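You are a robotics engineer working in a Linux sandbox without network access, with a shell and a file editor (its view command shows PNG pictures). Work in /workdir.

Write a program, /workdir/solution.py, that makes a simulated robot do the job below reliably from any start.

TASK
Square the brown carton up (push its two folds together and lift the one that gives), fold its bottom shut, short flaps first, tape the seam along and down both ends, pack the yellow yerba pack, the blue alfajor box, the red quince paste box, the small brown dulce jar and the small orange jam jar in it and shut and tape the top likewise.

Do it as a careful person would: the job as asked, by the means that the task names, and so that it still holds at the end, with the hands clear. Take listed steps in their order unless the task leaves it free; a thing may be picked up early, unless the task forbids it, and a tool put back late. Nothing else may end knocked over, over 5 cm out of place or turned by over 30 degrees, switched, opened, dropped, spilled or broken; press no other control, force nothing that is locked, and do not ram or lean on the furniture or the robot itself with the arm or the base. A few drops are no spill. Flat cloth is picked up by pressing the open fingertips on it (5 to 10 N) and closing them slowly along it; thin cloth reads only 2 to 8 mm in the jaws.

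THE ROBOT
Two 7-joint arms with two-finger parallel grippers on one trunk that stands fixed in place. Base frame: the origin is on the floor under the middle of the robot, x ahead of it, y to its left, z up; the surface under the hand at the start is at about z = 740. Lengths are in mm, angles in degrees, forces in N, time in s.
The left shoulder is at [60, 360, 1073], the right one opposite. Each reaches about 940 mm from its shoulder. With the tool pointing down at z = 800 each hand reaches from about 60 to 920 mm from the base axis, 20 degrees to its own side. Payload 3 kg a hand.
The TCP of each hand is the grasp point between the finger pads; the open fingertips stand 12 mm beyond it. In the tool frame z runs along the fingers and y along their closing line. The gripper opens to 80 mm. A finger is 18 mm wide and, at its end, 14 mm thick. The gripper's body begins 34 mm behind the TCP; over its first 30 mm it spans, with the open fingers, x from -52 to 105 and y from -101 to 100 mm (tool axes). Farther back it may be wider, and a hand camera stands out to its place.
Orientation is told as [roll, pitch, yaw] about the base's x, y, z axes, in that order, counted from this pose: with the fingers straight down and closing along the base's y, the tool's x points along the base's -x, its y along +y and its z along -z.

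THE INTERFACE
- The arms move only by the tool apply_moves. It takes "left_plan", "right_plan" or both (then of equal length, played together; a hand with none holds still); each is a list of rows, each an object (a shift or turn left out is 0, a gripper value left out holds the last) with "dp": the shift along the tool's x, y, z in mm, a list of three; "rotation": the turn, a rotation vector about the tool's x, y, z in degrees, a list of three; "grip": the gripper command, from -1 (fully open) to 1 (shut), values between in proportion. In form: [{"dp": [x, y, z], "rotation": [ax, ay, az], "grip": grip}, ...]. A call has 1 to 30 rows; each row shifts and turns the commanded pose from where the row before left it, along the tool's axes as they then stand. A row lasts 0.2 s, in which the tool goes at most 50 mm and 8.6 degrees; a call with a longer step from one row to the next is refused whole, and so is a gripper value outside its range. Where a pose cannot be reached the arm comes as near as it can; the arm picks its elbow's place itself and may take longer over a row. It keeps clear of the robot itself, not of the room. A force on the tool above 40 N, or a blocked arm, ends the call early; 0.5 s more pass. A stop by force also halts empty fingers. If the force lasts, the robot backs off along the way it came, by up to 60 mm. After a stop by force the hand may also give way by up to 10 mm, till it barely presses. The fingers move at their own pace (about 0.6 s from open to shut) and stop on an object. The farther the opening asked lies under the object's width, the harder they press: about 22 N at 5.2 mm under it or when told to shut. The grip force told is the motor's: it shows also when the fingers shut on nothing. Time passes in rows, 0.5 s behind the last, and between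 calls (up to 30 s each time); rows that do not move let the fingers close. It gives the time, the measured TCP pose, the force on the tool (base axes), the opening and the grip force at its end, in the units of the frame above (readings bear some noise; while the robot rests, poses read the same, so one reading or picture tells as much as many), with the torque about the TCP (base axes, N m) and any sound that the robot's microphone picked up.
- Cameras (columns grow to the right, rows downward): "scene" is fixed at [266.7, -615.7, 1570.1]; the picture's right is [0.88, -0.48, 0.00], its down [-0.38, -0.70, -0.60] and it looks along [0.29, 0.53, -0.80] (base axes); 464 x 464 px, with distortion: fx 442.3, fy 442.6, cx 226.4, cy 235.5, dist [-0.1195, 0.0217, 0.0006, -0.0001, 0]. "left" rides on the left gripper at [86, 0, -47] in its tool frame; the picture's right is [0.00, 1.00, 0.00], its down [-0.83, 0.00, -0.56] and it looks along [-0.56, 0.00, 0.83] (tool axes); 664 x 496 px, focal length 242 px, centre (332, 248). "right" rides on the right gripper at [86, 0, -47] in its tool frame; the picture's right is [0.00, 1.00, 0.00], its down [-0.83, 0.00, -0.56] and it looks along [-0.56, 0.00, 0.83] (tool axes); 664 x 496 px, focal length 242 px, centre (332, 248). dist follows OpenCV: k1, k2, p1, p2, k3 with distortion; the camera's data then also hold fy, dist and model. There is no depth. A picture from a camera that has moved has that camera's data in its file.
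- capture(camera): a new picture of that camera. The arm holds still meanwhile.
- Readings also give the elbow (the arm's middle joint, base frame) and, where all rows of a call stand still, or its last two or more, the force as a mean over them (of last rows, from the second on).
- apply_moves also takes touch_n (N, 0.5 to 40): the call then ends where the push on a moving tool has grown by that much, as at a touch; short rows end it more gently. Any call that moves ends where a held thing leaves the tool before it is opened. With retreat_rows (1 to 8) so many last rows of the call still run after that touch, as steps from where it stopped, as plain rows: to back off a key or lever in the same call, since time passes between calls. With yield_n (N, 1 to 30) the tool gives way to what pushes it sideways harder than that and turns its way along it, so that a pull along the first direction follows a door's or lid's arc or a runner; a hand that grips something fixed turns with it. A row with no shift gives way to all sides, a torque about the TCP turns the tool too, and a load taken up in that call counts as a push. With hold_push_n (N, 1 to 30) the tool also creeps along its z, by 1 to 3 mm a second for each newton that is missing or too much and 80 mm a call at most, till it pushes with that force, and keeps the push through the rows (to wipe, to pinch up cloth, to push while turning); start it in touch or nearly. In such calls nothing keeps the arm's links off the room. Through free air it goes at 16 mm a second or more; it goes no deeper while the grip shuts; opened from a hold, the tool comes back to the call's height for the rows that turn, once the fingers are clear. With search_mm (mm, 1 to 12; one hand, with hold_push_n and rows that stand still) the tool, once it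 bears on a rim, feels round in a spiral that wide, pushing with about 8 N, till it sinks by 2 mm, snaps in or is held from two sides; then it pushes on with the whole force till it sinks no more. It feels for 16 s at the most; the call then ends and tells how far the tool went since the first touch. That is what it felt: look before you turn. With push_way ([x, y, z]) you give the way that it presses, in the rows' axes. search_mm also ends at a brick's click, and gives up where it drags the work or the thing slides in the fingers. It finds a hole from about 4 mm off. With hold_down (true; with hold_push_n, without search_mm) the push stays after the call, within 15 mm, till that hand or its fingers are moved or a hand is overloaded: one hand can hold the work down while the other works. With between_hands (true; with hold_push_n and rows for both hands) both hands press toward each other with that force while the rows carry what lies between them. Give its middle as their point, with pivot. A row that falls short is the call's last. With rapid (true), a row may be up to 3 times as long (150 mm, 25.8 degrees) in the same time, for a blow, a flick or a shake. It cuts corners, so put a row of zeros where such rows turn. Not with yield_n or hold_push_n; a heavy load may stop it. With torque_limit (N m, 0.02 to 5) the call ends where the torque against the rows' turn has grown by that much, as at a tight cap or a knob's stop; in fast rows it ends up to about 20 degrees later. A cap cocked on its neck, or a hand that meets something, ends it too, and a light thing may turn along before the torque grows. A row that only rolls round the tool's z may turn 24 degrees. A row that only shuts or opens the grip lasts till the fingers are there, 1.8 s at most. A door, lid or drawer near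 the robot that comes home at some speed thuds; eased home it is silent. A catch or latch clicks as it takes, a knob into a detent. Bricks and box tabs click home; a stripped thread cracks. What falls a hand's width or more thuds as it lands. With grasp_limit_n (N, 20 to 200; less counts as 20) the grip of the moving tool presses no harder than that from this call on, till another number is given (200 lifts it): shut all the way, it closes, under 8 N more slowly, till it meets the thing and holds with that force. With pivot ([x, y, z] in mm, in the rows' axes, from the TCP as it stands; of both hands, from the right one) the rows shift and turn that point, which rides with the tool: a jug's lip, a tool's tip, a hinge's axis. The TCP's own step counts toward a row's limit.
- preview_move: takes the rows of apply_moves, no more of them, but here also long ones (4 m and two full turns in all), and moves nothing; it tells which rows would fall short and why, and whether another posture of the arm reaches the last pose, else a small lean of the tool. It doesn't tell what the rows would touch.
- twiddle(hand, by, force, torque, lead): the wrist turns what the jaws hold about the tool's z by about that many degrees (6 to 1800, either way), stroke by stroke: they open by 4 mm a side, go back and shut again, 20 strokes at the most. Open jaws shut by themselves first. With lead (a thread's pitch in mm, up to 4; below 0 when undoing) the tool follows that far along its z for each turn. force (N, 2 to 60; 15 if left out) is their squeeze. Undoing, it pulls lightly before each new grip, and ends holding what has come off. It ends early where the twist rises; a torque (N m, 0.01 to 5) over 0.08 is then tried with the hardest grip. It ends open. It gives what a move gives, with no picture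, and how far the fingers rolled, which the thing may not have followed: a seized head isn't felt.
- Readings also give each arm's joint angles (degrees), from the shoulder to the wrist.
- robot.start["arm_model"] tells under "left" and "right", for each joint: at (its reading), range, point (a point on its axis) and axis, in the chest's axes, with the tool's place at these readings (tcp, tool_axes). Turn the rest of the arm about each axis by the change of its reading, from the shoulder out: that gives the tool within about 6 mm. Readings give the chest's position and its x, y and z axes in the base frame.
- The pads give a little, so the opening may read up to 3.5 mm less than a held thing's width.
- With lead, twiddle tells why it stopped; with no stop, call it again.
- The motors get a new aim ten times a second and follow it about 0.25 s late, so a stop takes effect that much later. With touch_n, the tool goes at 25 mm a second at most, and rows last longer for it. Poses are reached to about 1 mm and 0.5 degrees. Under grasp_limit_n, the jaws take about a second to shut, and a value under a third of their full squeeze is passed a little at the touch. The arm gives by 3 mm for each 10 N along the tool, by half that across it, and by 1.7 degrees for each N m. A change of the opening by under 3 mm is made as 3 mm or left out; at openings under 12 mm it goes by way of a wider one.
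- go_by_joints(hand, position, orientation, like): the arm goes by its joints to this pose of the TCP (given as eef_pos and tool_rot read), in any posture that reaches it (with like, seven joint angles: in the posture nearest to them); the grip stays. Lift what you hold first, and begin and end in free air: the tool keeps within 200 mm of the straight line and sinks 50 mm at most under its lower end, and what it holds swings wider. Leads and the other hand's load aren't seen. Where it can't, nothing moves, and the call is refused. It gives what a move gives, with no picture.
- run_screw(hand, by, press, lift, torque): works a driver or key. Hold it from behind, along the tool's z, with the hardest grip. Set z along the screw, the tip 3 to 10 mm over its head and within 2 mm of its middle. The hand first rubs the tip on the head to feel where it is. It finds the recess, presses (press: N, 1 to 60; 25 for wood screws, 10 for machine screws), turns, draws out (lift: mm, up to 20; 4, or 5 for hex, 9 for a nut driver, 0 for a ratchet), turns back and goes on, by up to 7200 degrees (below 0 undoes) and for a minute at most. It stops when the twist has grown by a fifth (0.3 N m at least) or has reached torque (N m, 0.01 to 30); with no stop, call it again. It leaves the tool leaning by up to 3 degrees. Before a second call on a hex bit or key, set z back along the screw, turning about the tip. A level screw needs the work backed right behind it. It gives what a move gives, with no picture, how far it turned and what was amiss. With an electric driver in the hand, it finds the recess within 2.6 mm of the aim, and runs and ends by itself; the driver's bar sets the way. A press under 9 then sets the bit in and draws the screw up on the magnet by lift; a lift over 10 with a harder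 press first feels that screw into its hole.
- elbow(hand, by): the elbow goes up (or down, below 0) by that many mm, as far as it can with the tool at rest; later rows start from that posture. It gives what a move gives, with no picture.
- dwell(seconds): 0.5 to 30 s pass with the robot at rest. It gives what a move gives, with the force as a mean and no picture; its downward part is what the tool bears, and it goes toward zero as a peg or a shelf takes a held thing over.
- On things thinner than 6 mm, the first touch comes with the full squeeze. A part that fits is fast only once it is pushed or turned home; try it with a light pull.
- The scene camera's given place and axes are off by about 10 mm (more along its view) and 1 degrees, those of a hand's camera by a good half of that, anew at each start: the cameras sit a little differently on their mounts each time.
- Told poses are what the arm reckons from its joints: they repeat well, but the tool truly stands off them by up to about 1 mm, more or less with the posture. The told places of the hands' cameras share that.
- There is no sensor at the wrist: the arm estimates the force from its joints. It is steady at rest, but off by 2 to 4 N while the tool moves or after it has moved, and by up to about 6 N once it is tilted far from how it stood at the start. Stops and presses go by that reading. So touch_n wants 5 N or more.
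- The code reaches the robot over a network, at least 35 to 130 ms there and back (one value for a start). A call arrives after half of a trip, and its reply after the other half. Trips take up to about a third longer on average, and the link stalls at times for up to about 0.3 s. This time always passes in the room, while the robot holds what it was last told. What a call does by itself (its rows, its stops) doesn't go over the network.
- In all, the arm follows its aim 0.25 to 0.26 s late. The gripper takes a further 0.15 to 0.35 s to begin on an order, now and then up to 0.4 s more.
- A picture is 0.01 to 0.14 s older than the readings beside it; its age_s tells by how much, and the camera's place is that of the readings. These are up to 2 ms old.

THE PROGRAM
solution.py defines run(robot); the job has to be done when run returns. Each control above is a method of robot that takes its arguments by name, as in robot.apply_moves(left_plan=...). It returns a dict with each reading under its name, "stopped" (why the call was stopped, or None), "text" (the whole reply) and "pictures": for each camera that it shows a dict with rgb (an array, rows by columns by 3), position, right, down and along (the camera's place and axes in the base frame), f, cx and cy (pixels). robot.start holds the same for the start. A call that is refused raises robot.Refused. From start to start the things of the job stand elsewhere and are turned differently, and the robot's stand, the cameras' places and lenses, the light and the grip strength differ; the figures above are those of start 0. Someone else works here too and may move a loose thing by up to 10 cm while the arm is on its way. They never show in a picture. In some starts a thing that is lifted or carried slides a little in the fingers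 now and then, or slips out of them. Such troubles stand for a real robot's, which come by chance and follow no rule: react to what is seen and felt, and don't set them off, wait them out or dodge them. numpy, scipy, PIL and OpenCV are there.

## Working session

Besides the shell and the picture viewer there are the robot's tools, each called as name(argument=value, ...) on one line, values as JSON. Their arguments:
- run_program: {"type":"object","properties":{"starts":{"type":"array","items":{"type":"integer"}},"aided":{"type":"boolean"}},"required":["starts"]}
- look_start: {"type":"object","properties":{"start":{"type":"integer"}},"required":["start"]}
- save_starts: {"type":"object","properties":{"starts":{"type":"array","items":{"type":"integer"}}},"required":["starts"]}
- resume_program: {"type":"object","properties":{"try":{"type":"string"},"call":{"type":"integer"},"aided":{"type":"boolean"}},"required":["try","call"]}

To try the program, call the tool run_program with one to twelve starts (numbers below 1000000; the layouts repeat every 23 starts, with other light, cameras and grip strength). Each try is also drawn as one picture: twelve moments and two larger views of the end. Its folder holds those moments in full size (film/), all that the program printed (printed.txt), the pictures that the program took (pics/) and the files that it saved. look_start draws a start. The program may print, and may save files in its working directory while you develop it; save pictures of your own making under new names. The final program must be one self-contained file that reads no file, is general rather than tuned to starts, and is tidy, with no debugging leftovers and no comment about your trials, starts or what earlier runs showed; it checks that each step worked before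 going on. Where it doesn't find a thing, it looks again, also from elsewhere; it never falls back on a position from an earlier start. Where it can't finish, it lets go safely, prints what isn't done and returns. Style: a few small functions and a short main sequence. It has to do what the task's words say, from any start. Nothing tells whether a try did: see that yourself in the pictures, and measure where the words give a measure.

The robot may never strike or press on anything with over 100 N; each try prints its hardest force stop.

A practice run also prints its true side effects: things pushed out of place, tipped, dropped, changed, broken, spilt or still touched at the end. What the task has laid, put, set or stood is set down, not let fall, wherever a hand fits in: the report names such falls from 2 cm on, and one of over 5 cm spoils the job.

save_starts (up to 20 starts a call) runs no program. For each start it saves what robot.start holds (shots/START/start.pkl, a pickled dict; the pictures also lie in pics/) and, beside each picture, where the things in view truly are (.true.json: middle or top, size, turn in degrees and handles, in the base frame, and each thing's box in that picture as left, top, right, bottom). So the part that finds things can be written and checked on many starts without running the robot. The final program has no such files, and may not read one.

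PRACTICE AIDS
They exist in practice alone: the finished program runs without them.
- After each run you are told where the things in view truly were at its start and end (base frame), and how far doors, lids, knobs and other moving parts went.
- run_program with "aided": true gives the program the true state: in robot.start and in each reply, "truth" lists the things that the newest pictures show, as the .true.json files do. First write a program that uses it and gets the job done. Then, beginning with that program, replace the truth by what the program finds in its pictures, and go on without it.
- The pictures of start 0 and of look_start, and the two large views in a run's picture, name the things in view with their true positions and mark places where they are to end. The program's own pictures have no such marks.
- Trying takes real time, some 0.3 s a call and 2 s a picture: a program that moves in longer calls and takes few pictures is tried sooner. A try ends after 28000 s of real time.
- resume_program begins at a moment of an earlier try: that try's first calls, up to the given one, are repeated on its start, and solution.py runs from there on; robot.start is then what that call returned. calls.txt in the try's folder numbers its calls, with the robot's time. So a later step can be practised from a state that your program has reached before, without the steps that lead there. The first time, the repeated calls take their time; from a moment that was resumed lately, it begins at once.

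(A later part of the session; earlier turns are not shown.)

run_program(starts=[5013,5014,5015,5016,5017,5018,5019,5020,5021,5022,5023])

```text
start 5013: the program ran to its end; ended at 1060 s after 616 calls; force stops 0; side effects: none; picture: runs/114_start5013/film.png
truly, at the start (base frame, mm): yellow yerba pack middle [772.0, 74.0, 775.0], turned -99.0 degrees; brown carton inside top [537.0, -256.0, 823.0], turned -84.0 degrees; blue alfajor box middle [862.0, 59.0, 771.0], turned -99.0 degrees; red quince paste box middle [638.0, 96.0, 767.0], turned -99.0 degrees; small brown dulce jar middle [706.0, 138.0, 779.0], turned -99.0 degrees; small orange jam jar middle [689.0, 35.0, 779.0], turned -99.0 degrees; brown carton back wall middle [597.0, -410.0, 751.0], turned to 178.0 degrees (shut 90.0, open 0.0); brown carton back bottom flap middle [506.0, -420.0, 751.0], turned to 0.0 degrees (shut 90.0, open 0.0); brown carton back top flap middle [688.0, -401.0, 751.0], turned to 0.0 degrees (shut 90.0, open 0.0); brown carton front bottom flap middle [490.0, -261.0, 742.0], turned to 0.0 degrees (shut 90.0, open 0.0); alfajor middle [470.0, 828.0, 889.0], turned 0.0 degrees; brown carton left wall middle [577.0, -211.0, 748.0], turned to 2.0 degrees (shut 90.0, open 0.0); dessert plate middle [440.0, 828.0, 875.0], turned 0.0 degrees; brown carton left bottom flap middle [490.0, -220.0, 748.0], turned to 0.0 degrees (shut 90.0, open 0.0); brown carton front top flap middle [672.0, -242.0, 742.0], turned to 0.0 degrees (shut 90.0, open 0.0); brown carton left top flap middle [664.0, -203.0, 748.0], turned to 0.0 degrees (shut 90.0, open 0.0)
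truly, at the end (base frame, mm): brown carton middle [510.0, -112.0, 792.0], turned 30.0 degrees; brown carton right top flap middle [625.0, -141.0, 839.0], turned to 89.8 degrees (shut 90.0, open 0.0); brown carton left top flap middle [482.0, -220.0, 839.0], turned to 89.8 degrees (shut 90.0, open 0.0); brown carton front top flap middle [530.0, -147.0, 843.0], turned to 90.1 degrees (shut 90.0, open 0.0); brown carton back top flap middle [577.0, -215.0, 843.0], turned to 90.1 degrees (shut 90.0, open 0.0); brown carton right wall middle [659.0, -120.0, 792.0], turned to 87.6 degrees (shut 90.0, open 0.0); brown carton left wall middle [448.0, -242.0, 792.0], turned to 87.6 degrees (shut 90.0, open 0.0); brown carton back wall middle [597.0, -250.0, 792.0], turned to 92.4 degrees (shut 90.0, open 0.0); green parts tray middle [759.0, 76.0, 746.0], turned -99.0 degrees; red tape gun middle [635.0, -667.0, 769.0], turned 17.0 degrees
truly, parts that move: brown carton back wall turns from 90 (shut) to 0 (open) degrees: 178 at the start, 45.5 to 178 on the way, 92.4 at the end; brown carton back bottom flap turns from 90 (shut) to 0 (open) degrees: 0 at the start, 0 to 90.3 on the way, 90 at the end; brown carton back top flap turns from 90 (shut) to 0 (open) degrees: 0 at the start, -67.5 to 90.1 on the way, 90.1 at the end; brown carton front bottom flap turns from 90 (shut) to 0 (open) degrees: 0 at the start, -0.2 to 90.3 on the way, 90 at the end; brown carton left wall turns from 90 (shut) to 0 (open) degrees: 2 at the start, 2 to 134.5 on the way, 87.6 at the end; brown carton left bottom flap turns from 90 (shut) to 0 (open) degrees: 0 at the start, 0 to 165 on the way, 89.7 at the end; brown carton front top flap turns from 90 (shut) to 0 (open) degrees: 0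 at the start, -64.8 to 90.1 on the way, 90.1 at the end; brown carton left top flap turns from 90 (shut) to 0 (open) degrees: 0 at the start, 0 to 98.7 on the way, 89.8 at the end
The carton is packed and taped.

start 5014: the program ran to its end; ended at 1017 s after 578 calls; force stops 0; side effects: none; picture: runs/114_start5014/film.png
truly, at the start (base frame, mm): brown carton middle [521.0, -182.0, 742.0], turned -124.0 degrees; yellow yerba pack middle [627.0, 173.0, 775.0], turned 76.0 degrees; brown carton inside top [484.0, -158.0, 823.0], turned -124.0 degrees; blue alfajor box middle [538.0, 196.0, 771.0], turned 76.0 degrees; red quince paste box middle [758.0, 140.0, 767.0], turned 76.0 degrees; small brown dulce jar middle [687.0, 104.0, 779.0], turned 76.0 degrees; small orange jam jar middle [712.0, 205.0, 779.0], turned 76.0 degrees; carton leaflet middle [813.0, -251.0, 873.0], turned -93.0 degrees; green parts tray middle [640.0, 170.0, 746.0], turned 76.0 degrees; brown carton left top flap middle [616.0, -198.0, 748.0], turned to 0.0 degrees (shut 90.0, open 0.0); brown carton front top flap middle [597.0, -233.0, 742.0], turned to 0.0 degrees (shut 90.0, open 0.0); brown carton left wall middle [543.0, -149.0, 748.0], turned to 2.0 degrees (shut 90.0, open 0.0); brown carton back top flap middle [509.0, -366.0, 751.0], turned to 0.0 degrees (shut 90.0, open 0.0); brown carton back wall middle [433.0, -316.0, 751.0], turned to 178.0 degrees (shut 90.0, open 0.0); brown carton right top flap middle [483.0, -397.0, 745.0], turned to -0.0 degrees (shut 90.0, open 0.0); brown carton left bottom flap middle [471.0, -101.0, 748.0], turned to 0.0 degrees (shut 90.0, open 0.0)
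truly, at the end (base frame, mm): brown carton middle [470.0, -102.0, 792.0], turned 37.0 degrees; brown carton right top flap middle [588.0, -118.0, 839.0], turned to 90.0 degrees (shut 90.0, open 0.0); brown carton left top flap middle [456.0, -212.0, 839.0], turned to 90.0 degrees (shut 90.0, open 0.0); brown carton right wall middle [619.0, -92.0, 792.0], turned to 87.6 degrees (shut 90.0, open 0.0); brown carton front top flap middle [495.0, -134.0, 843.0], turned to 90.3 degrees (shut 90.0, open 0.0); brown carton left wall middle [424.0, -238.0, 792.0], turned to 87.6 degrees (shut 90.0, open 0.0); brown carton back top flap middle [549.0, -196.0, 843.0], turned to 90.2 degrees (shut 90.0, open 0.0); brown carton back wall middle [573.0, -229.0, 792.0], turned to 92.4 degrees (shut 90.0, open 0.0); green parts tray middle [640.0, 170.0, 746.0], turned 76.0 degrees; red tape gun middle [509.0, -539.0, 769.0], turned -14.0 degrees; carton leaflet middle [813.0, -251.0, 873.0], turned -93.0 degrees
truly, parts that move: brown carton left top flap turns from 90 (shut) to 0 (open) degrees: 0 at the start, 0 to 99.4 on the way, 90 at the end; brown carton front top flap turns from 90 (shut) to 0 (open) degrees: 0 at the start, -65.5 to 90.3 on the way, 90.3 at the end; brown carton left wall turns from 90 (shut) to 0 (open) degrees: 2 at the start, 2 to 133.9 on the way, 87.6 at the end; brown carton back top flap turns from 90 (shut) to 0 (open) degrees: 0 at the start, -66.4 to 90.2 on the way, 90.2 at the end; brown carton back wall turns from 90 (shut) to 0 (open) degrees: 178 at the start, 46.1 to 178 on the way, 92.4 at the end; brown carton right top flap turns from 90 (shut) to 0 (open) degrees: -0 at the start, -0.7 to 90 on the way, 90 at the end; brown carton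 left bottom flap turns from 90 (shut) to 0 (open) degrees: 0 at the start, 0 to 166.5 on the way, 89.7 at the end; brown carton front bottom flap turns from 90 (shut) to 0 (open) degrees: 0 at the start, 0 to 90.3 on the way, 90 at the end
The carton is packed and taped.

start 5015: the program ran to its end; ended at 1270 s after 715 calls; force stops 0; side effects: none; picture: runs/114_start5015/film.png
truly, at the start (base frame, mm): brown carton middle [747.0, -172.0, 742.0], turned -112.0 degrees; yellow yerba pack middle [738.0, 192.0, 775.0], turned 65.0 degrees; brown carton inside top [706.0, -156.0, 823.0], turned -112.0 degrees; blue alfajor box middle [654.0, 231.0, 771.0], turned 65.0 degrees; red quince paste box middle [860.0, 136.0, 767.0], turned 65.0 degrees; small brown dulce jar middle [784.0, 114.0, 779.0], turned 65.0 degrees; small orange jam jar middle [828.0, 208.0, 779.0], turned 65.0 degrees; brown carton back bottom flap middle [603.0, -287.0, 751.0], turned to 0.0 degrees (shut 90.0, open 0.0); brown carton back wall middle [688.0, -321.0, 751.0], turned to 178.0 degrees (shut 90.0, open 0.0); brown carton front bottom flap middle [663.0, -138.0, 742.0], turned to 0.0 degrees (shut 90.0, open 0.0); brown carton left bottom flap middle [681.0, -103.0, 748.0], turned to 0.0 degrees (shut 90.0, open 0.0); brown carton back top flap middle [773.0, -355.0, 751.0], turned to 0.0 degrees (shut 90.0, open 0.0); brown carton left wall middle [762.0, -135.0, 748.0], turned to 2.0 degrees (shut 90.0, open 0.0); green parts tray middle [749.0, 187.0, 746.0], turned 65.0 degrees; brown carton front top flap middle [832.0, -206.0, 742.0], turned to 0.0 degrees (shut 90.0, open 0.0); brown carton left top flap middle [843.0, -168.0, 748.0],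 turned to 0.0 degrees (shut 90.0, open 0.0)
truly, at the end (base frame, mm): brown carton middle [561.0, -99.0, 792.0], turned 23.0 degrees; brown carton right top flap middle [671.0, -144.0, 839.0], turned to 89.7 degrees (shut 90.0, open 0.0); brown carton left top flap middle [520.0, -203.0, 839.0], turned to 89.7 degrees (shut 90.0, open 0.0); brown carton front top flap middle [576.0, -137.0, 843.0], turned to 90.0 degrees (shut 90.0, open 0.0); brown carton back top flap middle [614.0, -210.0, 843.0], turned to 90.0 degrees (shut 90.0, open 0.0); brown carton left wall middle [483.0, -220.0, 792.0], turned to 87.6 degrees (shut 90.0, open 0.0); brown carton right wall middle [708.0, -127.0, 792.0], turned to 87.6 degrees (shut 90.0, open 0.0); brown carton back wall middle [630.0, -248.0, 792.0], turned to 92.4 degrees (shut 90.0, open 0.0); green parts tray middle [750.0, 187.0, 746.0], turned 65.0 degrees; red tape gun middle [689.0, -587.0, 769.0], turned 12.0 degrees
truly, parts that move: brown carton back bottom flap turns from 90 (shut) to 0 (open) degrees: 0 at the start, 0 to 90.2 on the way, 90 at the end; brown carton back wall turns from 90 (shut) to 0 (open) degrees: 178 at the start, 45.7 to 178 on the way, 92.4 at the end; brown carton front bottom flap turns from 90 (shut) to 0 (open) degrees: 0 at the start, -0.2 to 90.3 on the way, 90 at the end; brown carton left bottom flap turns from 90 (shut) to 0 (open) degrees: 0 at the start, 0 to 164.5 on the way, 89.7 at the end; brown carton back top flap turns from 90 (shut) to 0 (open) degrees: 0 at the start, -66.1 to 90 on the way, 90 at the end; brown carton left wall turns from 90 (shut) to 0 (open) degrees: 2 at the start, 2 to 134.3 on the way, 87.6 at the end; brown carton front top flap turns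 from 90 (shut) to 0 (open) degrees: 0 at the start, -64.7 to 90.1 on the way, 90 at the end; brown carton left top flap turns from 90 (shut) to 0 (open) degrees: 0 at the start, 0 to 99.2 on the way, 89.7 at the end
The carton is packed and taped.

start 5016: the program ran to its end; ended at 1029 s after 626 calls; force stops 0; side effects: none; picture: runs/114_start5016/film.png
truly, at the start (base frame, mm): brown carton middle [560.0, -235.0, 742.0], turned -90.0 degrees; yellow yerba pack middle [721.0, 64.0, 775.0], turned -112.0 degrees; brown carton inside top [515.0, -235.0, 823.0], turned -90.0 degrees; blue alfajor box middle [806.0, 29.0, 771.0], turned -112.0 degrees; red quince paste box middle [596.0, 115.0, 767.0], turned -112.0 degrees; small brown dulce jar middle [671.0, 141.0, 779.0], turned -112.0 degrees; small orange jam jar middle [632.0, 44.0, 779.0], turned -112.0 degrees; brown carton back wall middle [560.0, -395.0, 751.0], turned to 178.0 degrees (shut 90.0, open 0.0); brown carton back bottom flap middle [469.0, -395.0, 751.0], turned to 0.0 degrees (shut 90.0, open 0.0); brown carton back top flap middle [651.0, -395.0, 751.0], turned to 0.0 degrees (shut 90.0, open 0.0); brown carton front bottom flap middle [469.0, -235.0, 742.0], turned to 0.0 degrees (shut 90.0, open 0.0); brown carton left wall middle [560.0, -195.0, 748.0], turned to 2.0 degrees (shut 90.0, open 0.0); brown carton left bottom flap middle [473.0, -195.0, 748.0], turned to 0.0 degrees (shut 90.0, open 0.0); brown carton front top flap middle [651.0, -235.0, 742.0], turned to 0.0 degrees (shut 90.0, open 0.0); brown carton left top flap middle [647.0, -195.0, 748.0], turned to 0.0 degrees (shut 90.0, open 0.0); green parts tray middle [709.0, 69.0, 746.0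], turned -112.0 degrees
truly, at the end (base frame, mm): brown carton middle [521.0, -141.0, 792.0], turned 27.0 degrees; brown carton right top flap middle [634.0, -176.0, 839.0], turned to 89.8 degrees (shut 90.0, open 0.0); brown carton left top flap middle [489.0, -248.0, 839.0], turned to 89.8 degrees (shut 90.0, open 0.0); brown carton front top flap middle [539.0, -177.0, 843.0], turned to 90.1 degrees (shut 90.0, open 0.0); brown carton back top flap middle [583.0, -247.0, 843.0], turned to 90.0 degrees (shut 90.0, open 0.0); brown carton right wall middle [669.0, -156.0, 792.0], turned to 87.6 degrees (shut 90.0, open 0.0); brown carton left wall middle [453.0, -269.0, 792.0], turned to 87.6 degrees (shut 90.0, open 0.0); brown carton back wall middle [602.0, -283.0, 792.0], turned to 92.4 degrees (shut 90.0, open 0.0); green parts tray middle [709.0, 69.0, 746.0], turned -112.0 degrees; red tape gun middle [580.0, -636.0, 769.0], turned 1.0 degrees
truly, parts that move: brown carton back wall turns from 90 (shut) to 0 (open) degrees: 178 at the start, 45.9 to 178 on the way, 92.4 at the end; brown carton back bottom flap turns from 90 (shut) to 0 (open) degrees: 0 at the start, 0 to 90.2 on the way, 90 at the end; brown carton back top flap turns from 90 (shut) to 0 (open) degrees: 0 at the start, -66.2 to 90.1 on the way, 90 at the end; brown carton front bottom flap turns from 90 (shut) to 0 (open) degrees: 0 at the start, -0.1 to 90.3 on the way, 90 at the end; brown carton left wall turns from 90 (shut) to 0 (open) degrees: 2 at the start, 2 to 134.1 on the way, 87.6 at the end; brown carton left bottom flap turns from 90 (shut) to 0 (open) degrees: 0 at the start, 0 to 164.6 on the way, 89.7 at the end; brown carton front top flap turns from 90 (shut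) to 0 (open) degrees: 0 at the start, -64.9 to 90.1 on the way, 90.1 at the end; brown carton left top flap turns from 90 (shut) to 0 (open) degrees: 0 at the start, 0 to 99.1 on the way, 89.8 at the end
The carton is packed and taped.

start 5017: the program ran to its end; ended at 1106 s after 655 calls; force stops 0; side effects: none; picture: runs/114_start5017/film.png
truly, at the start (base frame, mm): brown carton middle [610.0, -235.0, 742.0], turned -90.0 degrees; yellow yerba pack middle [567.0, 80.0, 775.0], turned 158.0 degrees; brown carton inside top [565.0, -235.0, 823.0], turned -90.0 degrees; blue alfajor box middle [533.0, -6.0, 771.0], turned 158.0 degrees; red quince paste box middle [618.0, 205.0, 767.0], turned 158.0 degrees; small brown dulce jar middle [643.0, 130.0, 779.0], turned 158.0 degrees; small orange jam jar middle [547.0, 169.0, 779.0], turned 158.0 degrees; brown carton back wall middle [610.0, -395.0, 751.0], turned to 178.0 degrees (shut 90.0, open 0.0); green parts tray middle [572.0, 92.0, 746.0], turned 158.0 degrees; brown carton back top flap middle [701.0, -395.0, 751.0], turned to 0.0 degrees (shut 90.0, open 0.0); brown carton back bottom flap middle [519.0, -395.0, 751.0], turned to 0.0 degrees (shut 90.0, open 0.0); brown carton left wall middle [610.0, -195.0, 748.0], turned to 2.0 degrees (shut 90.0, open 0.0); brown carton right wall middle [610.0, -435.0, 745.0], turned to 2.0 degrees (shut 90.0, open 0.0); brown carton front top flap middle [701.0, -235.0, 742.0], turned to 0.0 degrees (shut 90.0, open 0.0); brown carton front bottom flap middle [519.0, -235.0, 742.0], turned to 0.0 degrees (shut 90.0, open 0.0); brown carton left top flap middle [697.0, -195.0, 748.0], turned to 0.0 degrees (shut 90.0, open 0.0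)
truly, at the end (base frame, mm): brown carton middle [490.0, -174.0, 792.0], turned 29.0 degrees; brown carton left top flap middle [461.0, -282.0, 839.0], turned to 89.8 degrees (shut 90.0, open 0.0); brown carton right top flap middle [604.0, -206.0, 839.0], turned to 89.8 degrees (shut 90.0, open 0.0); brown carton front top flap middle [509.0, -210.0, 843.0], turned to 90.1 degrees (shut 90.0, open 0.0); brown carton back top flap middle [555.0, -278.0, 843.0], turned to 90.0 degrees (shut 90.0, open 0.0); brown carton left wall middle [426.0, -304.0, 792.0], turned to 87.6 degrees (shut 90.0, open 0.0); brown carton right wall middle [639.0, -185.0, 792.0], turned to 87.6 degrees (shut 90.0, open 0.0); brown carton back wall middle [575.0, -314.0, 792.0], turned to 92.4 degrees (shut 90.0, open 0.0); green parts tray middle [572.0, 92.0, 746.0], turned 158.0 degrees; red tape gun middle [630.0, -636.0, 769.0], turned 1.0 degrees
truly, parts that move: brown carton back wall turns from 90 (shut) to 0 (open) degrees: 178 at the start, 46.1 to 178 on the way, 92.4 at the end; brown carton back top flap turns from 90 (shut) to 0 (open) degrees: 0 at the start, -66.4 to 90 on the way, 90 at the end; brown carton back bottom flap turns from 90 (shut) to 0 (open) degrees: 0 at the start, 0 to 90 on the way, 90 at the end; brown carton left wall turns from 90 (shut) to 0 (open) degrees: 2 at the start, 2 to 133.9 on the way, 87.6 at the end; brown carton right wall turns from 90 (shut) to 0 (open) degrees: 2 at the start, 2 to 133.9 on the way, 87.6 at the end; brown carton front top flap turns from 90 (shut) to 0 (open) degrees: 0 at the start, -64.6 to 90.1 on the way, 90.1 at the end; brown carton front bottom flap turns from 90 (shut) to 0 (open) degrees: 0 at the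 start, 0 to 90 on the way, 90 at the end; brown carton left top flap turns from 90 (shut) to 0 (open) degrees: 0 at the start, -0.8 to 99 on the way, 89.8 at the end
The carton is packed and taped.

start 5018: the program ran to its end; ended at 1203 s after 680 calls; force stops 0; side effects: none; picture: runs/114_start5018/film.png
truly, at the start (base frame, mm): brown carton middle [619.0, -287.0, 742.0], turned -66.0 degrees; yellow yerba pack middle [812.0, 95.0, 775.0], turned 155.0 degrees; brown carton inside top [578.0, -305.0, 823.0], turned -66.0 degrees; blue alfajor box middle [773.0, 12.0, 771.0], turned 155.0 degrees; red quince paste box middle [869.0, 218.0, 767.0], turned 155.0 degrees; small brown dulce jar middle [891.0, 141.0, 779.0], turned 155.0 degrees; small orange jam jar middle [796.0, 185.0, 779.0], turned 155.0 degrees; brown carton left bottom flap middle [523.0, -285.0, 748.0], turned to 0.0 degrees (shut 90.0, open 0.0); brown carton front bottom flap middle [536.0, -324.0, 742.0], turned to 0.0 degrees (shut 90.0, open 0.0); brown carton left wall middle [603.0, -250.0, 748.0], turned to 2.0 degrees (shut 90.0, open 0.0); brown carton left top flap middle [683.0, -215.0, 748.0], turned to 0.0 degrees (shut 90.0, open 0.0); brown carton front top flap middle [703.0, -251.0, 742.0], turned to 0.0 degrees (shut 90.0, open 0.0); brown carton back bottom flap middle [600.0, -470.0, 751.0], turned to 0.0 degrees (shut 90.0, open 0.0); brown carton back wall middle [683.0, -434.0, 751.0], turned to 178.0 degrees (shut 90.0, open 0.0); brown carton back top flap middle [767.0, -397.0, 751.0], turned to 0.0 degrees (shut 90.0, open 0.0); green parts tray middle [817.0, 107.0, 746.0], turned 155.0 degrees
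truly, at the end (base frame, mm): brown carton middle [555.0, -102.0, 792.0], turned 23.0 degrees; brown carton left top flap middle [515.0, -207.0, 839.0], turned to 89.7 degrees (shut 90.0, open 0.0); brown carton right top flap middle [666.0, -145.0, 839.0], turned to 89.7 degrees (shut 90.0, open 0.0); brown carton back top flap middle [610.0, -213.0, 843.0], turned to 90.0 degrees (shut 90.0, open 0.0); brown carton front top flap middle [571.0, -140.0, 843.0], turned to 90.0 degrees (shut 90.0, open 0.0); brown carton left wall middle [479.0, -225.0, 792.0], turned to 87.6 degrees (shut 90.0, open 0.0); brown carton right wall middle [702.0, -128.0, 792.0], turned to 87.6 degrees (shut 90.0, open 0.0); brown carton back wall middle [626.0, -250.0, 792.0], turned to 92.4 degrees (shut 90.0, open 0.0); green parts tray middle [817.0, 107.0, 746.0], turned 155.0 degrees; red tape gun middle [730.0, -639.0, 769.0], turned 24.0 degrees
truly, parts that move: brown carton left bottom flap turns from 90 (shut) to 0 (open) degrees: 0 at the start, 0 to 164.6 on the way, 89.7 at the end; brown carton front bottom flap turns from 90 (shut) to 0 (open) degrees: 0 at the start, -0.1 to 90.3 on the way, 90 at the end; brown carton left wall turns from 90 (shut) to 0 (open) degrees: 2 at the start, 2 to 133.7 on the way, 87.6 at the end; brown carton left top flap turns from 90 (shut) to 0 (open) degrees: 0 at the start, 0 to 96.9 on the way, 89.7 at the end; brown carton front top flap turns from 90 (shut) to 0 (open) degrees: 0 at the start, -64.8 to 90 on the way, 90 at the end; brown carton back bottom flap turns from 90 (shut) to 0 (open) degrees: 0 at the start, 0 to 90.3 on the way, 90 at the end; brown carton back wall turns from 90 (shut) to 0 (open) degrees: 178 at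 the start, 46.3 to 178 on the way, 92.4 at the end; brown carton back top flap turns from 90 (shut) to 0 (open) degrees: 0 at the start, -65.4 to 90.1 on the way, 90 at the end
The carton is packed and taped.

start 5019: the program ran to its end; ended at 1163 s after 700 calls; force stops 0; side effects: none; picture: runs/114_start5019/film.png
truly, at the start (base frame, mm): brown carton middle [598.0, -124.0, 742.0], turned -78.0 degrees; yellow yerba pack middle [677.0, 216.0, 775.0], turned -106.0 degrees; brown carton inside top [555.0, -134.0, 823.0], turned -78.0 degrees; blue alfajor box middle [766.0, 191.0, 771.0], turned -106.0 degrees; red quince paste box middle [547.0, 252.0, 767.0], turned -106.0 degrees; small brown dulce jar middle [619.0, 286.0, 779.0], turned -106.0 degrees; small orange jam jar middle [591.0, 186.0, 779.0], turned -106.0 degrees; green parts tray middle [664.0, 219.0, 746.0], turned -106.0 degrees; brown carton front bottom flap middle [509.0, -143.0, 742.0], turned to 0.0 degrees (shut 90.0, open 0.0); brown carton left bottom flap middle [505.0, -103.0, 748.0], turned to 0.0 degrees (shut 90.0, open 0.0); brown carton back bottom flap middle [542.0, -300.0, 751.0], turned to 0.0 degrees (shut 90.0, open 0.0); brown carton left wall middle [590.0, -85.0, 748.0], turned to 2.0 degrees (shut 90.0, open 0.0); brown carton back wall middle [632.0, -281.0, 751.0], turned to 178.0 degrees (shut 90.0, open 0.0); brown carton right bottom flap middle [555.0, -338.0, 745.0], turned to -0.0 degrees (shut 90.0, open 0.0); brown carton left top flap middle [676.0, -67.0, 748.0], turned to 0.0 degrees (shut 90.0, open 0.0); brown carton front top flap middle [688.0, -105.0, 742.0], turned to 0.0 degrees (shut 90.0, open 0.0)
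truly, at the end (base frame, mm): brown carton middle [537.0, -115.0, 792.0], turned 26.0 degrees; brown carton right top flap middle [650.0, -152.0, 839.0], turned to 89.9 degrees (shut 90.0, open 0.0); brown carton left top flap middle [503.0, -221.0, 839.0], turned to 89.9 degrees (shut 90.0, open 0.0); brown carton front top flap middle [555.0, -151.0, 843.0], turned to 90.2 degrees (shut 90.0, open 0.0); brown carton back top flap middle [598.0, -222.0, 843.0], turned to 90.2 degrees (shut 90.0, open 0.0); brown carton right wall middle [686.0, -132.0, 792.0], turned to 87.6 degrees (shut 90.0, open 0.0); brown carton left wall middle [468.0, -241.0, 792.0], turned to 87.6 degrees (shut 90.0, open 0.0); brown carton back wall middle [616.0, -258.0, 792.0], turned to 92.4 degrees (shut 90.0, open 0.0); green parts tray middle [664.0, 219.0, 746.0], turned -106.0 degrees; red tape gun middle [671.0, -531.0, 769.0], turned -2.0 degrees
truly, parts that move: brown carton front bottom flap turns from 90 (shut) to 0 (open) degrees: 0 at the start, -0.3 to 90.3 on the way, 90 at the end; brown carton left bottom flap turns from 90 (shut) to 0 (open) degrees: 0 at the start, 0 to 165.1 on the way, 89.7 at the end; brown carton back bottom flap turns from 90 (shut) to 0 (open) degrees: 0 at the start, 0 to 90.3 on the way, 90 at the end; brown carton left wall turns from 90 (shut) to 0 (open) degrees: 2 at the start, 2 to 134.7 on the way, 87.6 at the end; brown carton back wall turns from 90 (shut) to 0 (open) degrees: 178 at the start, 45.3 to 178 on the way, 92.4 at the end; brown carton right bottom flap turns from 90 (shut) to 0 (open) degrees: -0 at the start, -0 to 165.4 on the way, 89.7 at the end; brown carton left top flap turns from 90 (shut) to 0 (open) degrees: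 0 at the start, -0.1 to 100 on the way, 89.9 at the end; brown carton front top flap turns from 90 (shut) to 0 (open) degrees: 0 at the start, -65.6 to 90.2 on the way, 90.2 at the end
Trying to tape the bottom: stopped in row 7 (right hand): the held thing left the tool; the commanded pose is now the measured one.
The carton is packed and taped.

start 5020: the program ran to its end; ended at 1487 s after 909 calls; force stops 0; side effects: none; picture: runs/114_start5020/film.png
truly, at the start (base frame, mm): brown carton middle [606.0, -113.0, 742.0], turned -103.0 degrees; yellow yerba pack middle [654.0, 174.0, 775.0], turned 95.0 degrees; brown carton inside top [563.0, -103.0, 823.0], turned -103.0 degrees; blue alfajor box middle [562.0, 166.0, 771.0], turned 95.0 degrees; red quince paste box middle [789.0, 186.0, 767.0], turned 95.0 degrees; small brown dulce jar middle [733.0, 129.0, 779.0], turned 95.0 degrees; small orange jam jar middle [724.0, 232.0, 779.0], turned 95.0 degrees; brown carton front top flap middle [695.0, -134.0, 742.0], turned to 0.0 degrees (shut 90.0, open 0.0); brown carton left top flap middle [701.0, -94.0, 748.0], turned to 0.0 degrees (shut 90.0, open 0.0); brown carton left wall middle [616.0, -74.0, 748.0], turned to 2.0 degrees (shut 90.0, open 0.0); brown carton back top flap middle [659.0, -290.0, 751.0], turned to 0.0 degrees (shut 90.0, open 0.0); brown carton back wall middle [570.0, -269.0, 751.0], turned to 178.0 degrees (shut 90.0, open 0.0); brown carton front bottom flap middle [518.0, -93.0, 742.0], turned to 0.0 degrees (shut 90.0, open 0.0); brown carton left bottom flap middle [530.0, -55.0, 748.0], turned to 0.0 degrees (shut 90.0, open 0.0); brown carton back bottom flap middle [481.0, -248.0, 751.0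], turned to 0.0 degrees (shut 90.0, open 0.0); green parts tray middle [667.0, 175.0, 746.0], turned 95.0 degrees
truly, at the end (base frame, mm): brown carton middle [482.0, -69.0, 792.0], turned 37.0 degrees; brown carton right top flap middle [600.0, -86.0, 839.0], turned to 89.8 degrees (shut 90.0, open 0.0); brown carton left top flap middle [468.0, -180.0, 839.0], turned to 89.8 degrees (shut 90.0, open 0.0); brown carton front top flap middle [507.0, -102.0, 843.0], turned to 90.1 degrees (shut 90.0, open 0.0); brown carton right wall middle [631.0, -60.0, 792.0], turned to 87.7 degrees (shut 90.0, open 0.0); brown carton left wall middle [436.0, -206.0, 792.0], turned to 87.7 degrees (shut 90.0, open 0.0); brown carton back top flap middle [561.0, -164.0, 843.0], turned to 90.1 degrees (shut 90.0, open 0.0); green parts tray middle [667.0, 175.0, 746.0], turned 95.0 degrees; brown carton back wall middle [585.0, -197.0, 792.0], turned to 92.3 degrees (shut 90.0, open 0.0); red tape gun middle [591.0, -525.0, 769.0], turned 15.0 degrees; carton leaflet middle [960.0, -42.0, 873.0], turned -87.0 degrees
truly, parts that move: brown carton front top flap turns from 90 (shut) to 0 (open) degrees: 0 at the start, -65.5 to 90.2 on the way, 90.1 at the end; brown carton left top flap turns from 90 (shut) to 0 (open) degrees: 0 at the start, 0 to 99.1 on the way, 89.8 at the end; brown carton left wall turns from 90 (shut) to 0 (open) degrees: 2 at the start, 2 to 134.2 on the way, 87.7 at the end; brown carton back top flap turns from 90 (shut) to 0 (open) degrees: 0 at the start, -65.8 to 90.1 on the way, 90.1 at the end; brown carton back wall turns from 90 (shut) to 0 (open) degrees: 178 at the start, 45.8 to 178 on the way, 92.3 at the end; brown carton front bottom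 flap turns from 90 (shut) to 0 (open) degrees: 0 at the start, -0.3 to 90.3 on the way, 90 at the end; brown carton left bottom flap turns from 90 (shut) to 0 (open) degrees: 0 at the start, 0 to 165.5 on the way, 89.7 at the end; brown carton back bottom flap turns from 90 (shut) to 0 (open) degrees: 0 at the start, 0 to 90.3 on the way, 90 at the end
Trying to tape the bottom: stopped in row 6 (right hand): the held thing left the tool; the commanded pose is now the measured one.
Trying to tape the bottom: stopped in row 11 (right hand): the held thing left the tool; the commanded pose is now the measured one.
Trying to tape the bottom: the carton has been moved.
The carton is packed and taped.

start 5021: the program ran to its end; ended at 1432 s after 1023 calls; force stops 0; side effects: none; picture: runs/114_start5021/film.png
truly, at the start (base frame, mm): brown carton middle [621.0, -280.0, 742.0], turned -86.0 degrees; yellow yerba pack middle [667.0, 82.0, 775.0], turned -128.0 degrees; brown carton inside top [577.0, -284.0, 823.0], turned -86.0 degrees; blue alfajor box middle [739.0, 25.0, 771.0], turned -128.0 degrees; red quince paste box middle [561.0, 166.0, 767.0], turned -128.0 degrees; small brown dulce jar middle [640.0, 169.0, 779.0], turned -128.0 degrees; small orange jam jar middle [576.0, 88.0, 779.0], turned -128.0 degrees; brown carton back bottom flap middle [542.0, -447.0, 751.0], turned to 0.0 degrees (shut 90.0, open 0.0); brown carton front bottom flap middle [530.0, -287.0, 742.0], turned to 0.0 degrees (shut 90.0, open 0.0); brown carton left bottom flap middle [531.0, -247.0, 748.0], turned to 0.0 degrees (shut 90.0, open 0.0); brown carton back wall middle [633.0, -440.0, 751.0], turned to 178.0 degrees (shut 90.0, open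 0.0); brown carton left wall middle [618.0, -240.0, 748.0], turned to 2.0 degrees (shut 90.0, open 0.0); brown carton back top flap middle [725.0, -433.0, 751.0], turned to 0.0 degrees (shut 90.0, open 0.0); brown carton front top flap middle [712.0, -273.0, 742.0], turned to 0.0 degrees (shut 90.0, open 0.0); brown carton left top flap middle [705.0, -234.0, 748.0], turned to 0.0 degrees (shut 90.0, open 0.0); red tape gun middle [670.0, -659.0, 769.0], turned 22.0 degrees
truly, at the end (base frame, mm): brown carton middle [522.0, -121.0, 792.0], turned 28.0 degrees; blue alfajor box middle [632.0, -132.0, 773.0], turned -56.0 degrees; red quince paste box middle [517.0, -206.0, 770.0], turned -59.0 degrees; small brown dulce jar middle [582.0, -197.0, 777.0], turned -10.0 degrees; small orange jam jar middle [552.0, -146.0, 777.0], turned -10.0 degrees; brown carton back top flap middle [590.0, -235.0, 869.0], turned to 50.9 degrees (shut 90.0, open 0.0); brown carton left top flap middle [491.0, -229.0, 840.0], turned to 88.7 degrees (shut 90.0, open 0.0); brown carton front top flap middle [535.0, -146.0, 872.0], turned to 43.8 degrees (shut 90.0, open 0.0); brown carton left wall middle [456.0, -249.0, 792.0], turned to 87.6 degrees (shut 90.0, open 0.0); brown carton back wall middle [604.0, -263.0, 792.0], turned to 92.4 degrees (shut 90.0, open 0.0); brown carton right top flap middle [636.0, -155.0, 840.0], turned to 88.8 degrees (shut 90.0, open 0.0); brown carton back bottom flap middle [585.0, -227.0, 742.0], turned to 90.0 degrees (shut 90.0, open 0.0); brown carton front bottom flap middle [541.0, -157.0, 742.0], turned to 90.0 degrees (shut 90.0, open 0.0); brown carton right wall middle [671.0, -135.0, 792.0], turned to 87.6 degrees (shut 90.0, open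 0.0); green parts tray middle [656.0, 90.0, 746.0], turned -128.0 degrees; brown carton right bottom flap middle [636.0, -155.0, 745.0], turned to 89.7 degrees (shut 90.0, open 0.0)
truly, parts that move: brown carton back bottom flap turns from 90 (shut) to 0 (open) degrees: 0 at the start, 0 to 90.3 on the way, 90 at the end; brown carton front bottom flap turns from 90 (shut) to 0 (open) degrees: 0 at the start, -0.1 to 90.3 on the way, 90 at the end; brown carton left bottom flap turns from 90 (shut) to 0 (open) degrees: 0 at the start, 0 to 164.9 on the way, 89.7 at the end; brown carton back wall turns from 90 (shut) to 0 (open) degrees: 178 at the start, 45.7 to 178 on the way, 92.4 at the end; brown carton left wall turns from 90 (shut) to 0 (open) degrees: 2 at the start, 2 to 134.3 on the way, 87.6 at the end; brown carton back top flap turns from 90 (shut) to 0 (open) degrees: 0 at the start, -66.1 to 88 on the way, 50.9 at the end; brown carton front top flap turns from 90 (shut) to 0 (open) degrees: 0 at the start, -65.9 to 89.7 on the way, 43.8 at the end; brown carton left top flap turns from 90 (shut) to 0 (open) degrees: 0 at the start, 0 to 100.1 on the way, 88.7 at the end
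Trying to tape the top: stopped in row 17 (right hand): the held thing left the tool; the commanded pose is now the measured one.
Trying to tape the top: a place is out of reach.
Trying to tape the top: a place is out of reach.
Trying to tape the top: a place is out of reach.
Trying to tape the top: a place is out of reach.
Trying to tape the top: a place is out of reach.
Trying to tape the top: a place is out of reach.
Not done: tape the top

start 5022: the program ran to its end; ended at 1097 s after 648 calls; force stops 0; side effects: none; picture: runs/114_start5022/film.png
truly, at the start (base frame, mm): brown carton middle [495.0, -171.0, 742.0], turned -89.0 degrees; yellow yerba pack middle [616.0, 177.0, 775.0], turned 124.0 degrees; brown carton inside top [450.0, -172.0, 823.0], turned -89.0 degrees; blue alfajor box middle [540.0, 125.0, 771.0], turned 124.0 degrees; red quince paste box middle [728.0, 252.0, 767.0], turned 124.0 degrees; small brown dulce jar middle [707.0, 175.0, 779.0], turned 124.0 degrees; small orange jam jar middle [650.0, 262.0, 779.0], turned 124.0 degrees; green parts tray middle [627.0, 184.0, 746.0], turned 124.0 degrees; brown carton back top flap middle [588.0, -330.0, 751.0], turned to 0.0 degrees (shut 90.0, open 0.0); brown carton front top flap middle [586.0, -170.0, 742.0], turned to 0.0 degrees (shut 90.0, open 0.0); brown carton back wall middle [497.0, -331.0, 751.0], turned to 178.0 degrees (shut 90.0, open 0.0); brown carton left top flap middle [582.0, -130.0, 748.0], turned to 0.0 degrees (shut 90.0, open 0.0); brown carton left wall middle [494.0, -131.0, 748.0], turned to 2.0 degrees (shut 90.0, open 0.0); brown carton back bottom flap middle [405.0, -332.0, 751.0], turned to 0.0 degrees (shut 90.0, open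 0.0); carton leaflet middle [882.0, -263.0, 873.0], turned -88.0 degrees; brown carton front bottom flap middle [403.0, -172.0, 742.0], turned to 0.0 degrees (shut 90.0, open 0.0)
truly, at the end (base frame, mm): brown carton middle [483.0, -87.0, 792.0], turned 36.0 degrees; brown carton right top flap middle [600.0, -106.0, 839.0], turned to 90.0 degrees (shut 90.0, open 0.0); brown carton left top flap middle [466.0, -198.0, 839.0], turned to 90.0 degrees (shut 90.0, open 0.0); brown carton front top flap middle [507.0, -120.0, 843.0], turned to 90.3 degrees (shut 90.0, open 0.0); brown carton back top flap middle [560.0, -183.0, 843.0], turned to 90.2 degrees (shut 90.0, open 0.0); brown carton right wall middle [632.0, -81.0, 792.0], turned to 87.6 degrees (shut 90.0, open 0.0); brown carton left wall middle [434.0, -223.0, 792.0], turned to 87.6 degrees (shut 90.0, open 0.0); brown carton back wall middle [584.0, -216.0, 792.0], turned to 92.4 degrees (shut 90.0, open 0.0); green parts tray middle [627.0, 184.0, 746.0], turned 124.0 degrees; red tape gun middle [585.0, -529.0, 769.0], turned 4.0 degrees
truly, parts that move: brown carton back top flap turns from 90 (shut) to 0 (open) degrees: 0 at the start, -66.7 to 90.2 on the way, 90.2 at the end; brown carton front top flap turns from 90 (shut) to 0 (open) degrees: 0 at the start, -64.7 to 90.3 on the way, 90.3 at the end; brown carton back wall turns from 90 (shut) to 0 (open) degrees: 178 at the start, 45.9 to 178 on the way, 92.4 at the end; brown carton left top flap turns from 90 (shut) to 0 (open) degrees: 0 at the start, -0.6 to 99.5 on the way, 90 at the end; brown carton left wall turns from 90 (shut) to 0 (open) degrees: 2 at the start, 2 to 134.1 on the way, 87.6 at the end; brown carton back bottom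 flap turns from 90 (shut) to 0 (open) degrees: 0 at the start, 0 to 90.3 on the way, 90 at the end; brown carton front bottom flap turns from 90 (shut) to 0 (open) degrees: 0 at the start, 0 to 90.3 on the way, 90 at the end; brown carton left bottom flap turns from 90 (shut) to 0 (open) degrees: 0 at the start, 0 to 165.8 on the way, 89.7 at the end
The carton is packed and taped.

start 5023: the program ran to its end; ended at 1171 s after 719 calls; force stops 0; side effects: none; picture: runs/114_start5023/film.png
truly, at the start (base frame, mm): yellow yerba pack middle [558.0, 169.0, 775.0], turned 101.0 degrees; brown carton inside top [370.0, -174.0, 823.0], turned -79.0 degrees; blue alfajor box middle [468.0, 151.0, 771.0], turned 101.0 degrees; red quince paste box middle [690.0, 196.0, 767.0], turned 101.0 degrees; small brown dulce jar middle [642.0, 133.0, 779.0], turned 101.0 degrees; small orange jam jar middle [621.0, 235.0, 779.0], turned 101.0 degrees; carton leaflet middle [721.0, -226.0, 873.0], turned -84.0 degrees; green parts tray middle [571.0, 172.0, 746.0], turned 101.0 degrees; brown carton back top flap middle [532.0, -306.0, 751.0], turned to 0.0 degrees (shut 90.0, open 0.0); brown carton back wall middle [443.0, -323.0, 751.0], turned to 178.0 degrees (shut 90.0, open 0.0); brown carton front top flap middle [503.0, -149.0, 742.0], turned to 0.0 degrees (shut 90.0, open 0.0); brown carton left top flap middle [492.0, -110.0, 748.0], turned to 0.0 degrees (shut 90.0, open 0.0); brown carton back bottom flap middle [353.0, -339.0, 751.0], turned to 0.0 degrees (shut 90.0, open 0.0); brown carton left wall middle [406.0, -126.0, 748.0], turned to 2.0 degrees (shut 90.0, open 0.0); red tape gun middle [423.0, -575.0, 769.0], turned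 16.0 degrees; brown carton front bottom flap middle [324.0, -182.0, 742.0], turned to 0.0 degrees (shut 90.0, open 0.0)
truly, at the end (base frame, mm): brown carton middle [378.0, -82.0, 792.0], turned 50.0 degrees; brown carton left top flap middle [389.0, -193.0, 839.0], turned to 89.9 degrees (shut 90.0, open 0.0); brown carton right top flap middle [496.0, -70.0, 839.0], turned to 89.9 degrees (shut 90.0, open 0.0); brown carton left wall middle [365.0, -225.0, 792.0], turned to 87.6 degrees (shut 90.0, open 0.0); brown carton right wall middle [520.0, -38.0, 792.0], turned to 87.6 degrees (shut 90.0, open 0.0); brown carton back top flap middle [476.0, -155.0, 843.0], turned to 90.2 degrees (shut 90.0, open 0.0); brown carton front top flap middle [409.0, -108.0, 843.0], turned to 90.2 degrees (shut 90.0, open 0.0); green parts tray middle [572.0, 172.0, 746.0], turned 102.0 degrees; brown carton back wall middle [507.0, -181.0, 792.0], turned to 92.4 degrees (shut 90.0, open 0.0); red tape gun middle [421.0, -575.0, 769.0], turned 15.0 degrees; carton leaflet middle [721.0, -226.0, 873.0], turned -84.0 degrees
truly, parts that move: brown carton back top flap turns from 90 (shut) to 0 (open) degrees: 0 at the start, -67.3 to 90.2 on the way, 90.2 at the end; brown carton back wall turns from 90 (shut) to 0 (open) degrees: 178 at the start, 45.8 to 178 on the way, 92.4 at the end; brown carton front top flap turns from 90 (shut) to 0 (open) degrees: 0 at the start, -65.6 to 90.2 on the way, 90.2 at the end; brown carton left top flap turns from 90 (shut) to 0 (open) degrees: 0 at the start, -1.3 to 99.7 on the way, 89.9 at the end; brown carton back bottom flap turns from 90 (shut) to 0 (open) degrees: 0 at the start, 0 to 90.3 on the way, 90 at the end; brown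 carton left wall turns from 90 (shut) to 0 (open) degrees: 2 at the start, 2 to 134.2 on the way, 87.6 at the end; brown carton front bottom flap turns from 90 (shut) to 0 (open) degrees: 0 at the start, -0.2 to 90.3 on the way, 90 at the end; brown carton left bottom flap turns from 90 (shut) to 0 (open) degrees: 0 at the start, 0 to 165.2 on the way, 89.7 at the end
Trying to turn it upright: stopped in row 4 (left hand): the arm was blocked (forearm on something outside); the commanded pose is now the measured one.
Trying to turn it upright: the carton is still bottom up.
The carton is packed and taped.
```

View /workdir/runs/114_start5021/film.png

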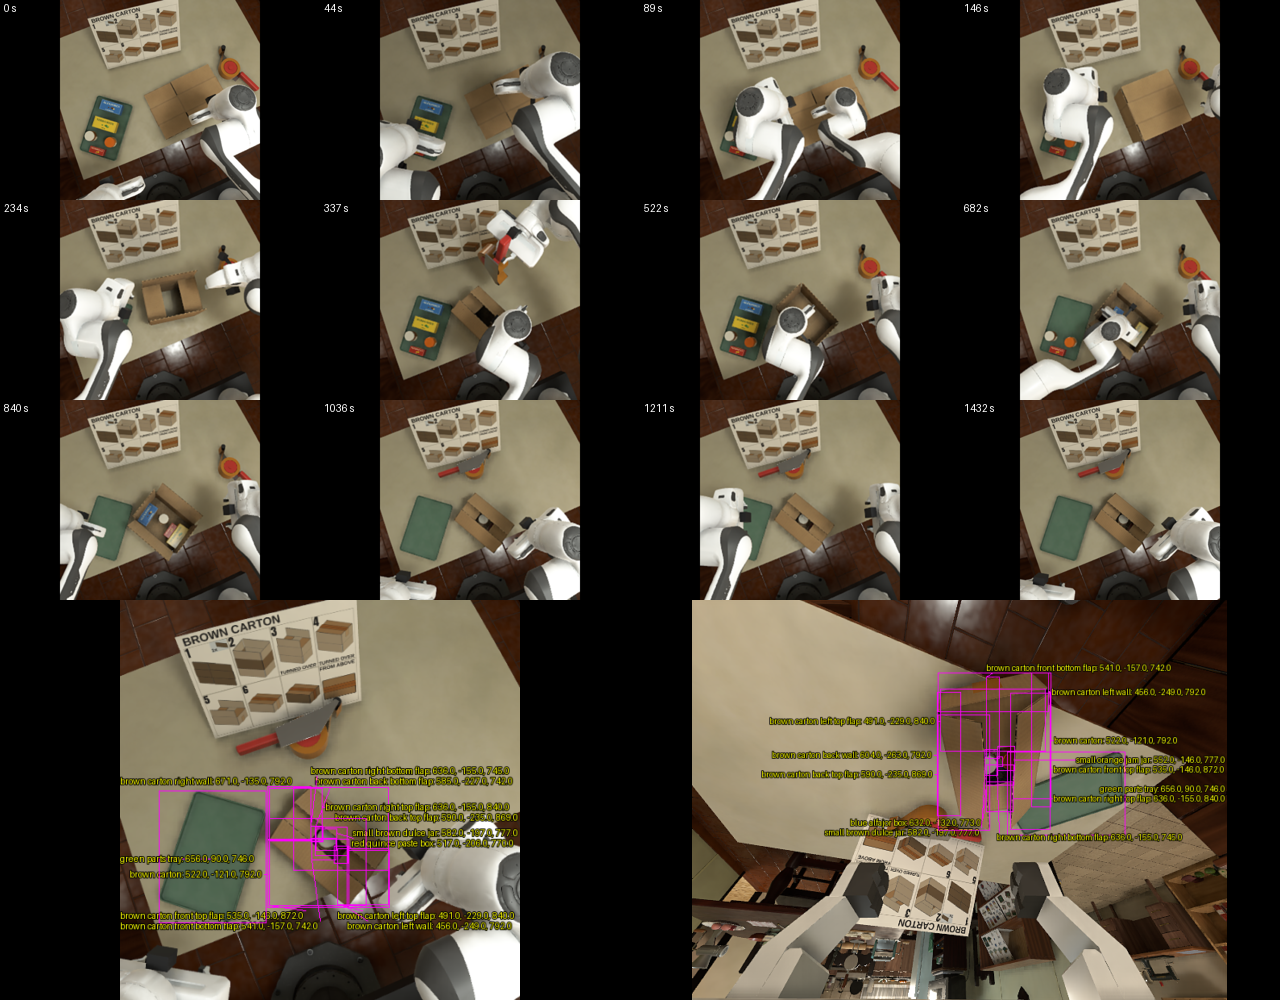

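View /workdir/runs/114_start5023/film.png

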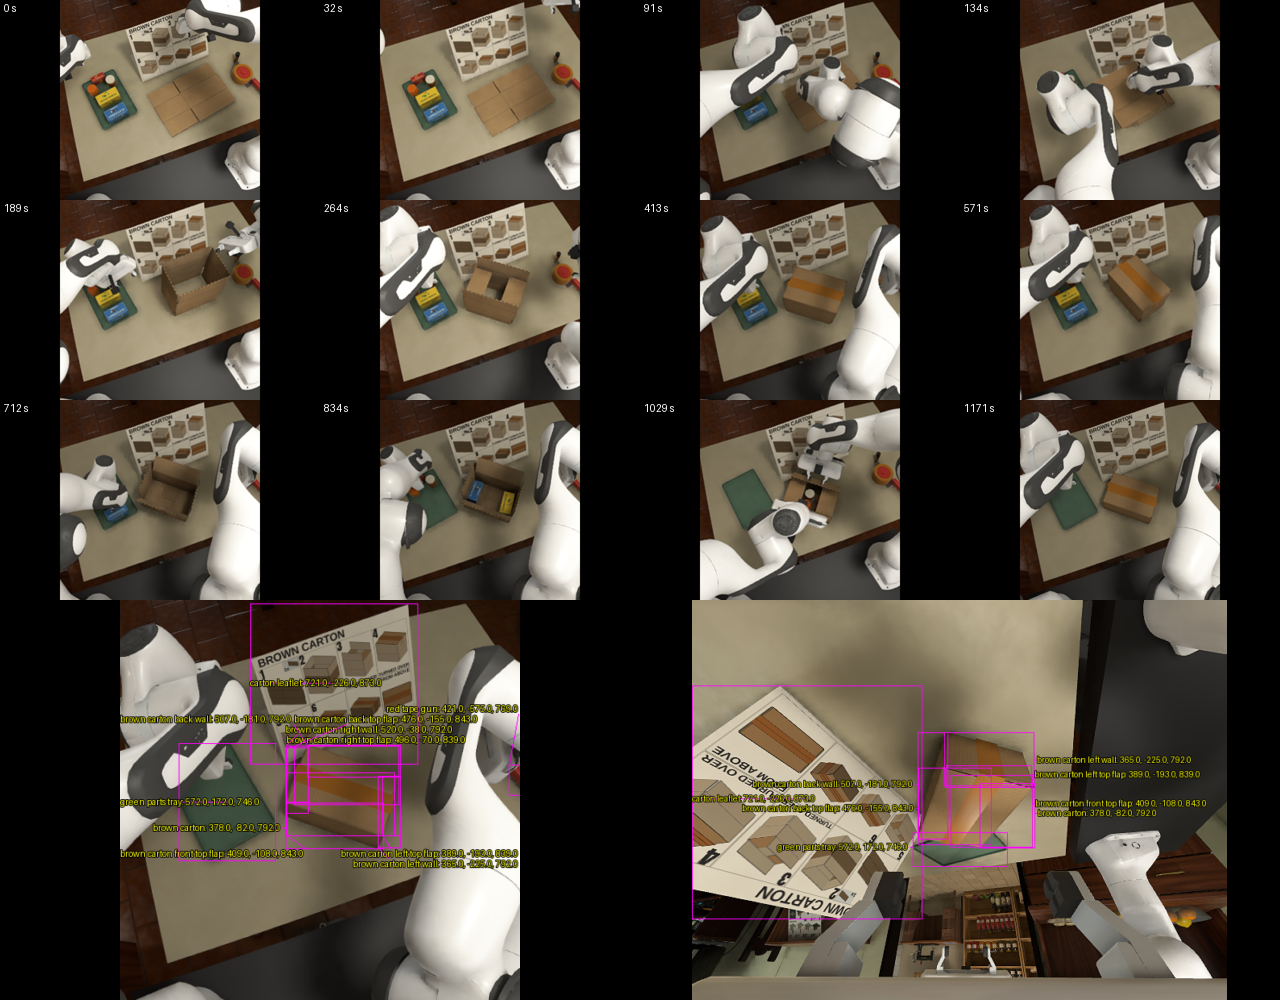

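```bash
cd /workdir; grep -n -i -E 'stopp|block' runs/114_start5021/calls.txt | cut -c1-220 | tail -8; echo; grep -n -i -E 'block' runs/114_start5023/calls.txt | cut -c1-260; head -3 runs/114_start5023/calls.txt | cut -c1-300; ls runs/114_start5021/pics/*.png | xargs -n1 basename | tail -90 | tr '\n' ' '
```

```text
1 1.3 s apply_moves
2 2.6 s go_by_joints
3 3.8 s go_by_joints
408_right.png 416_left.png 443_left.png 444_right.png 455_left.png 492_left.png 493_right.png 504_left.png 530_left.png 531_right.png 541_left.png 560_left.png 561_right.png 572_left.png 592_left.png 593_right.png 600_left.png 601_right.png 611_left.png 612_right.png 637_left.png 638_right.png 643_right.png 665_left.png 666_right.png 675_left.png 676_right.png 685_left.png 686_right.png 694_left.png 695_right.png 704_left.png 705_right.png 712_left.png 713_right.png 719_left.png 720_right.png 737_left.png 738_right.png 746_left.png 747_right.png 756_left.png 757_right.png 765_left.png 766_right.png 776_left.png 777_right.png 784_left.png 785_right.png 790_left.png 791_right.png 808_left.png 809_right.png 818_left.png 819_right.png 829_left.png 830_right.png 838_left.png 839_right.png 848_left.png 849_right.png 856_left.png 857_right.png 862_left.png 863_right.png 881_left.png 882_right.png 891_left.png 892_right.png 901_left.png 902_right.png 910_left.png 911_right.png 920_left.png 921_right.png 928_left.png 929_right.png 934_left.png 935_right.png 953_left.png 954_right.png 962_left.png 963_right.png 972_left.png 973_right.png 981_left.png 982_right.png 991_left.png 992_right.png 999_left.png 
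```

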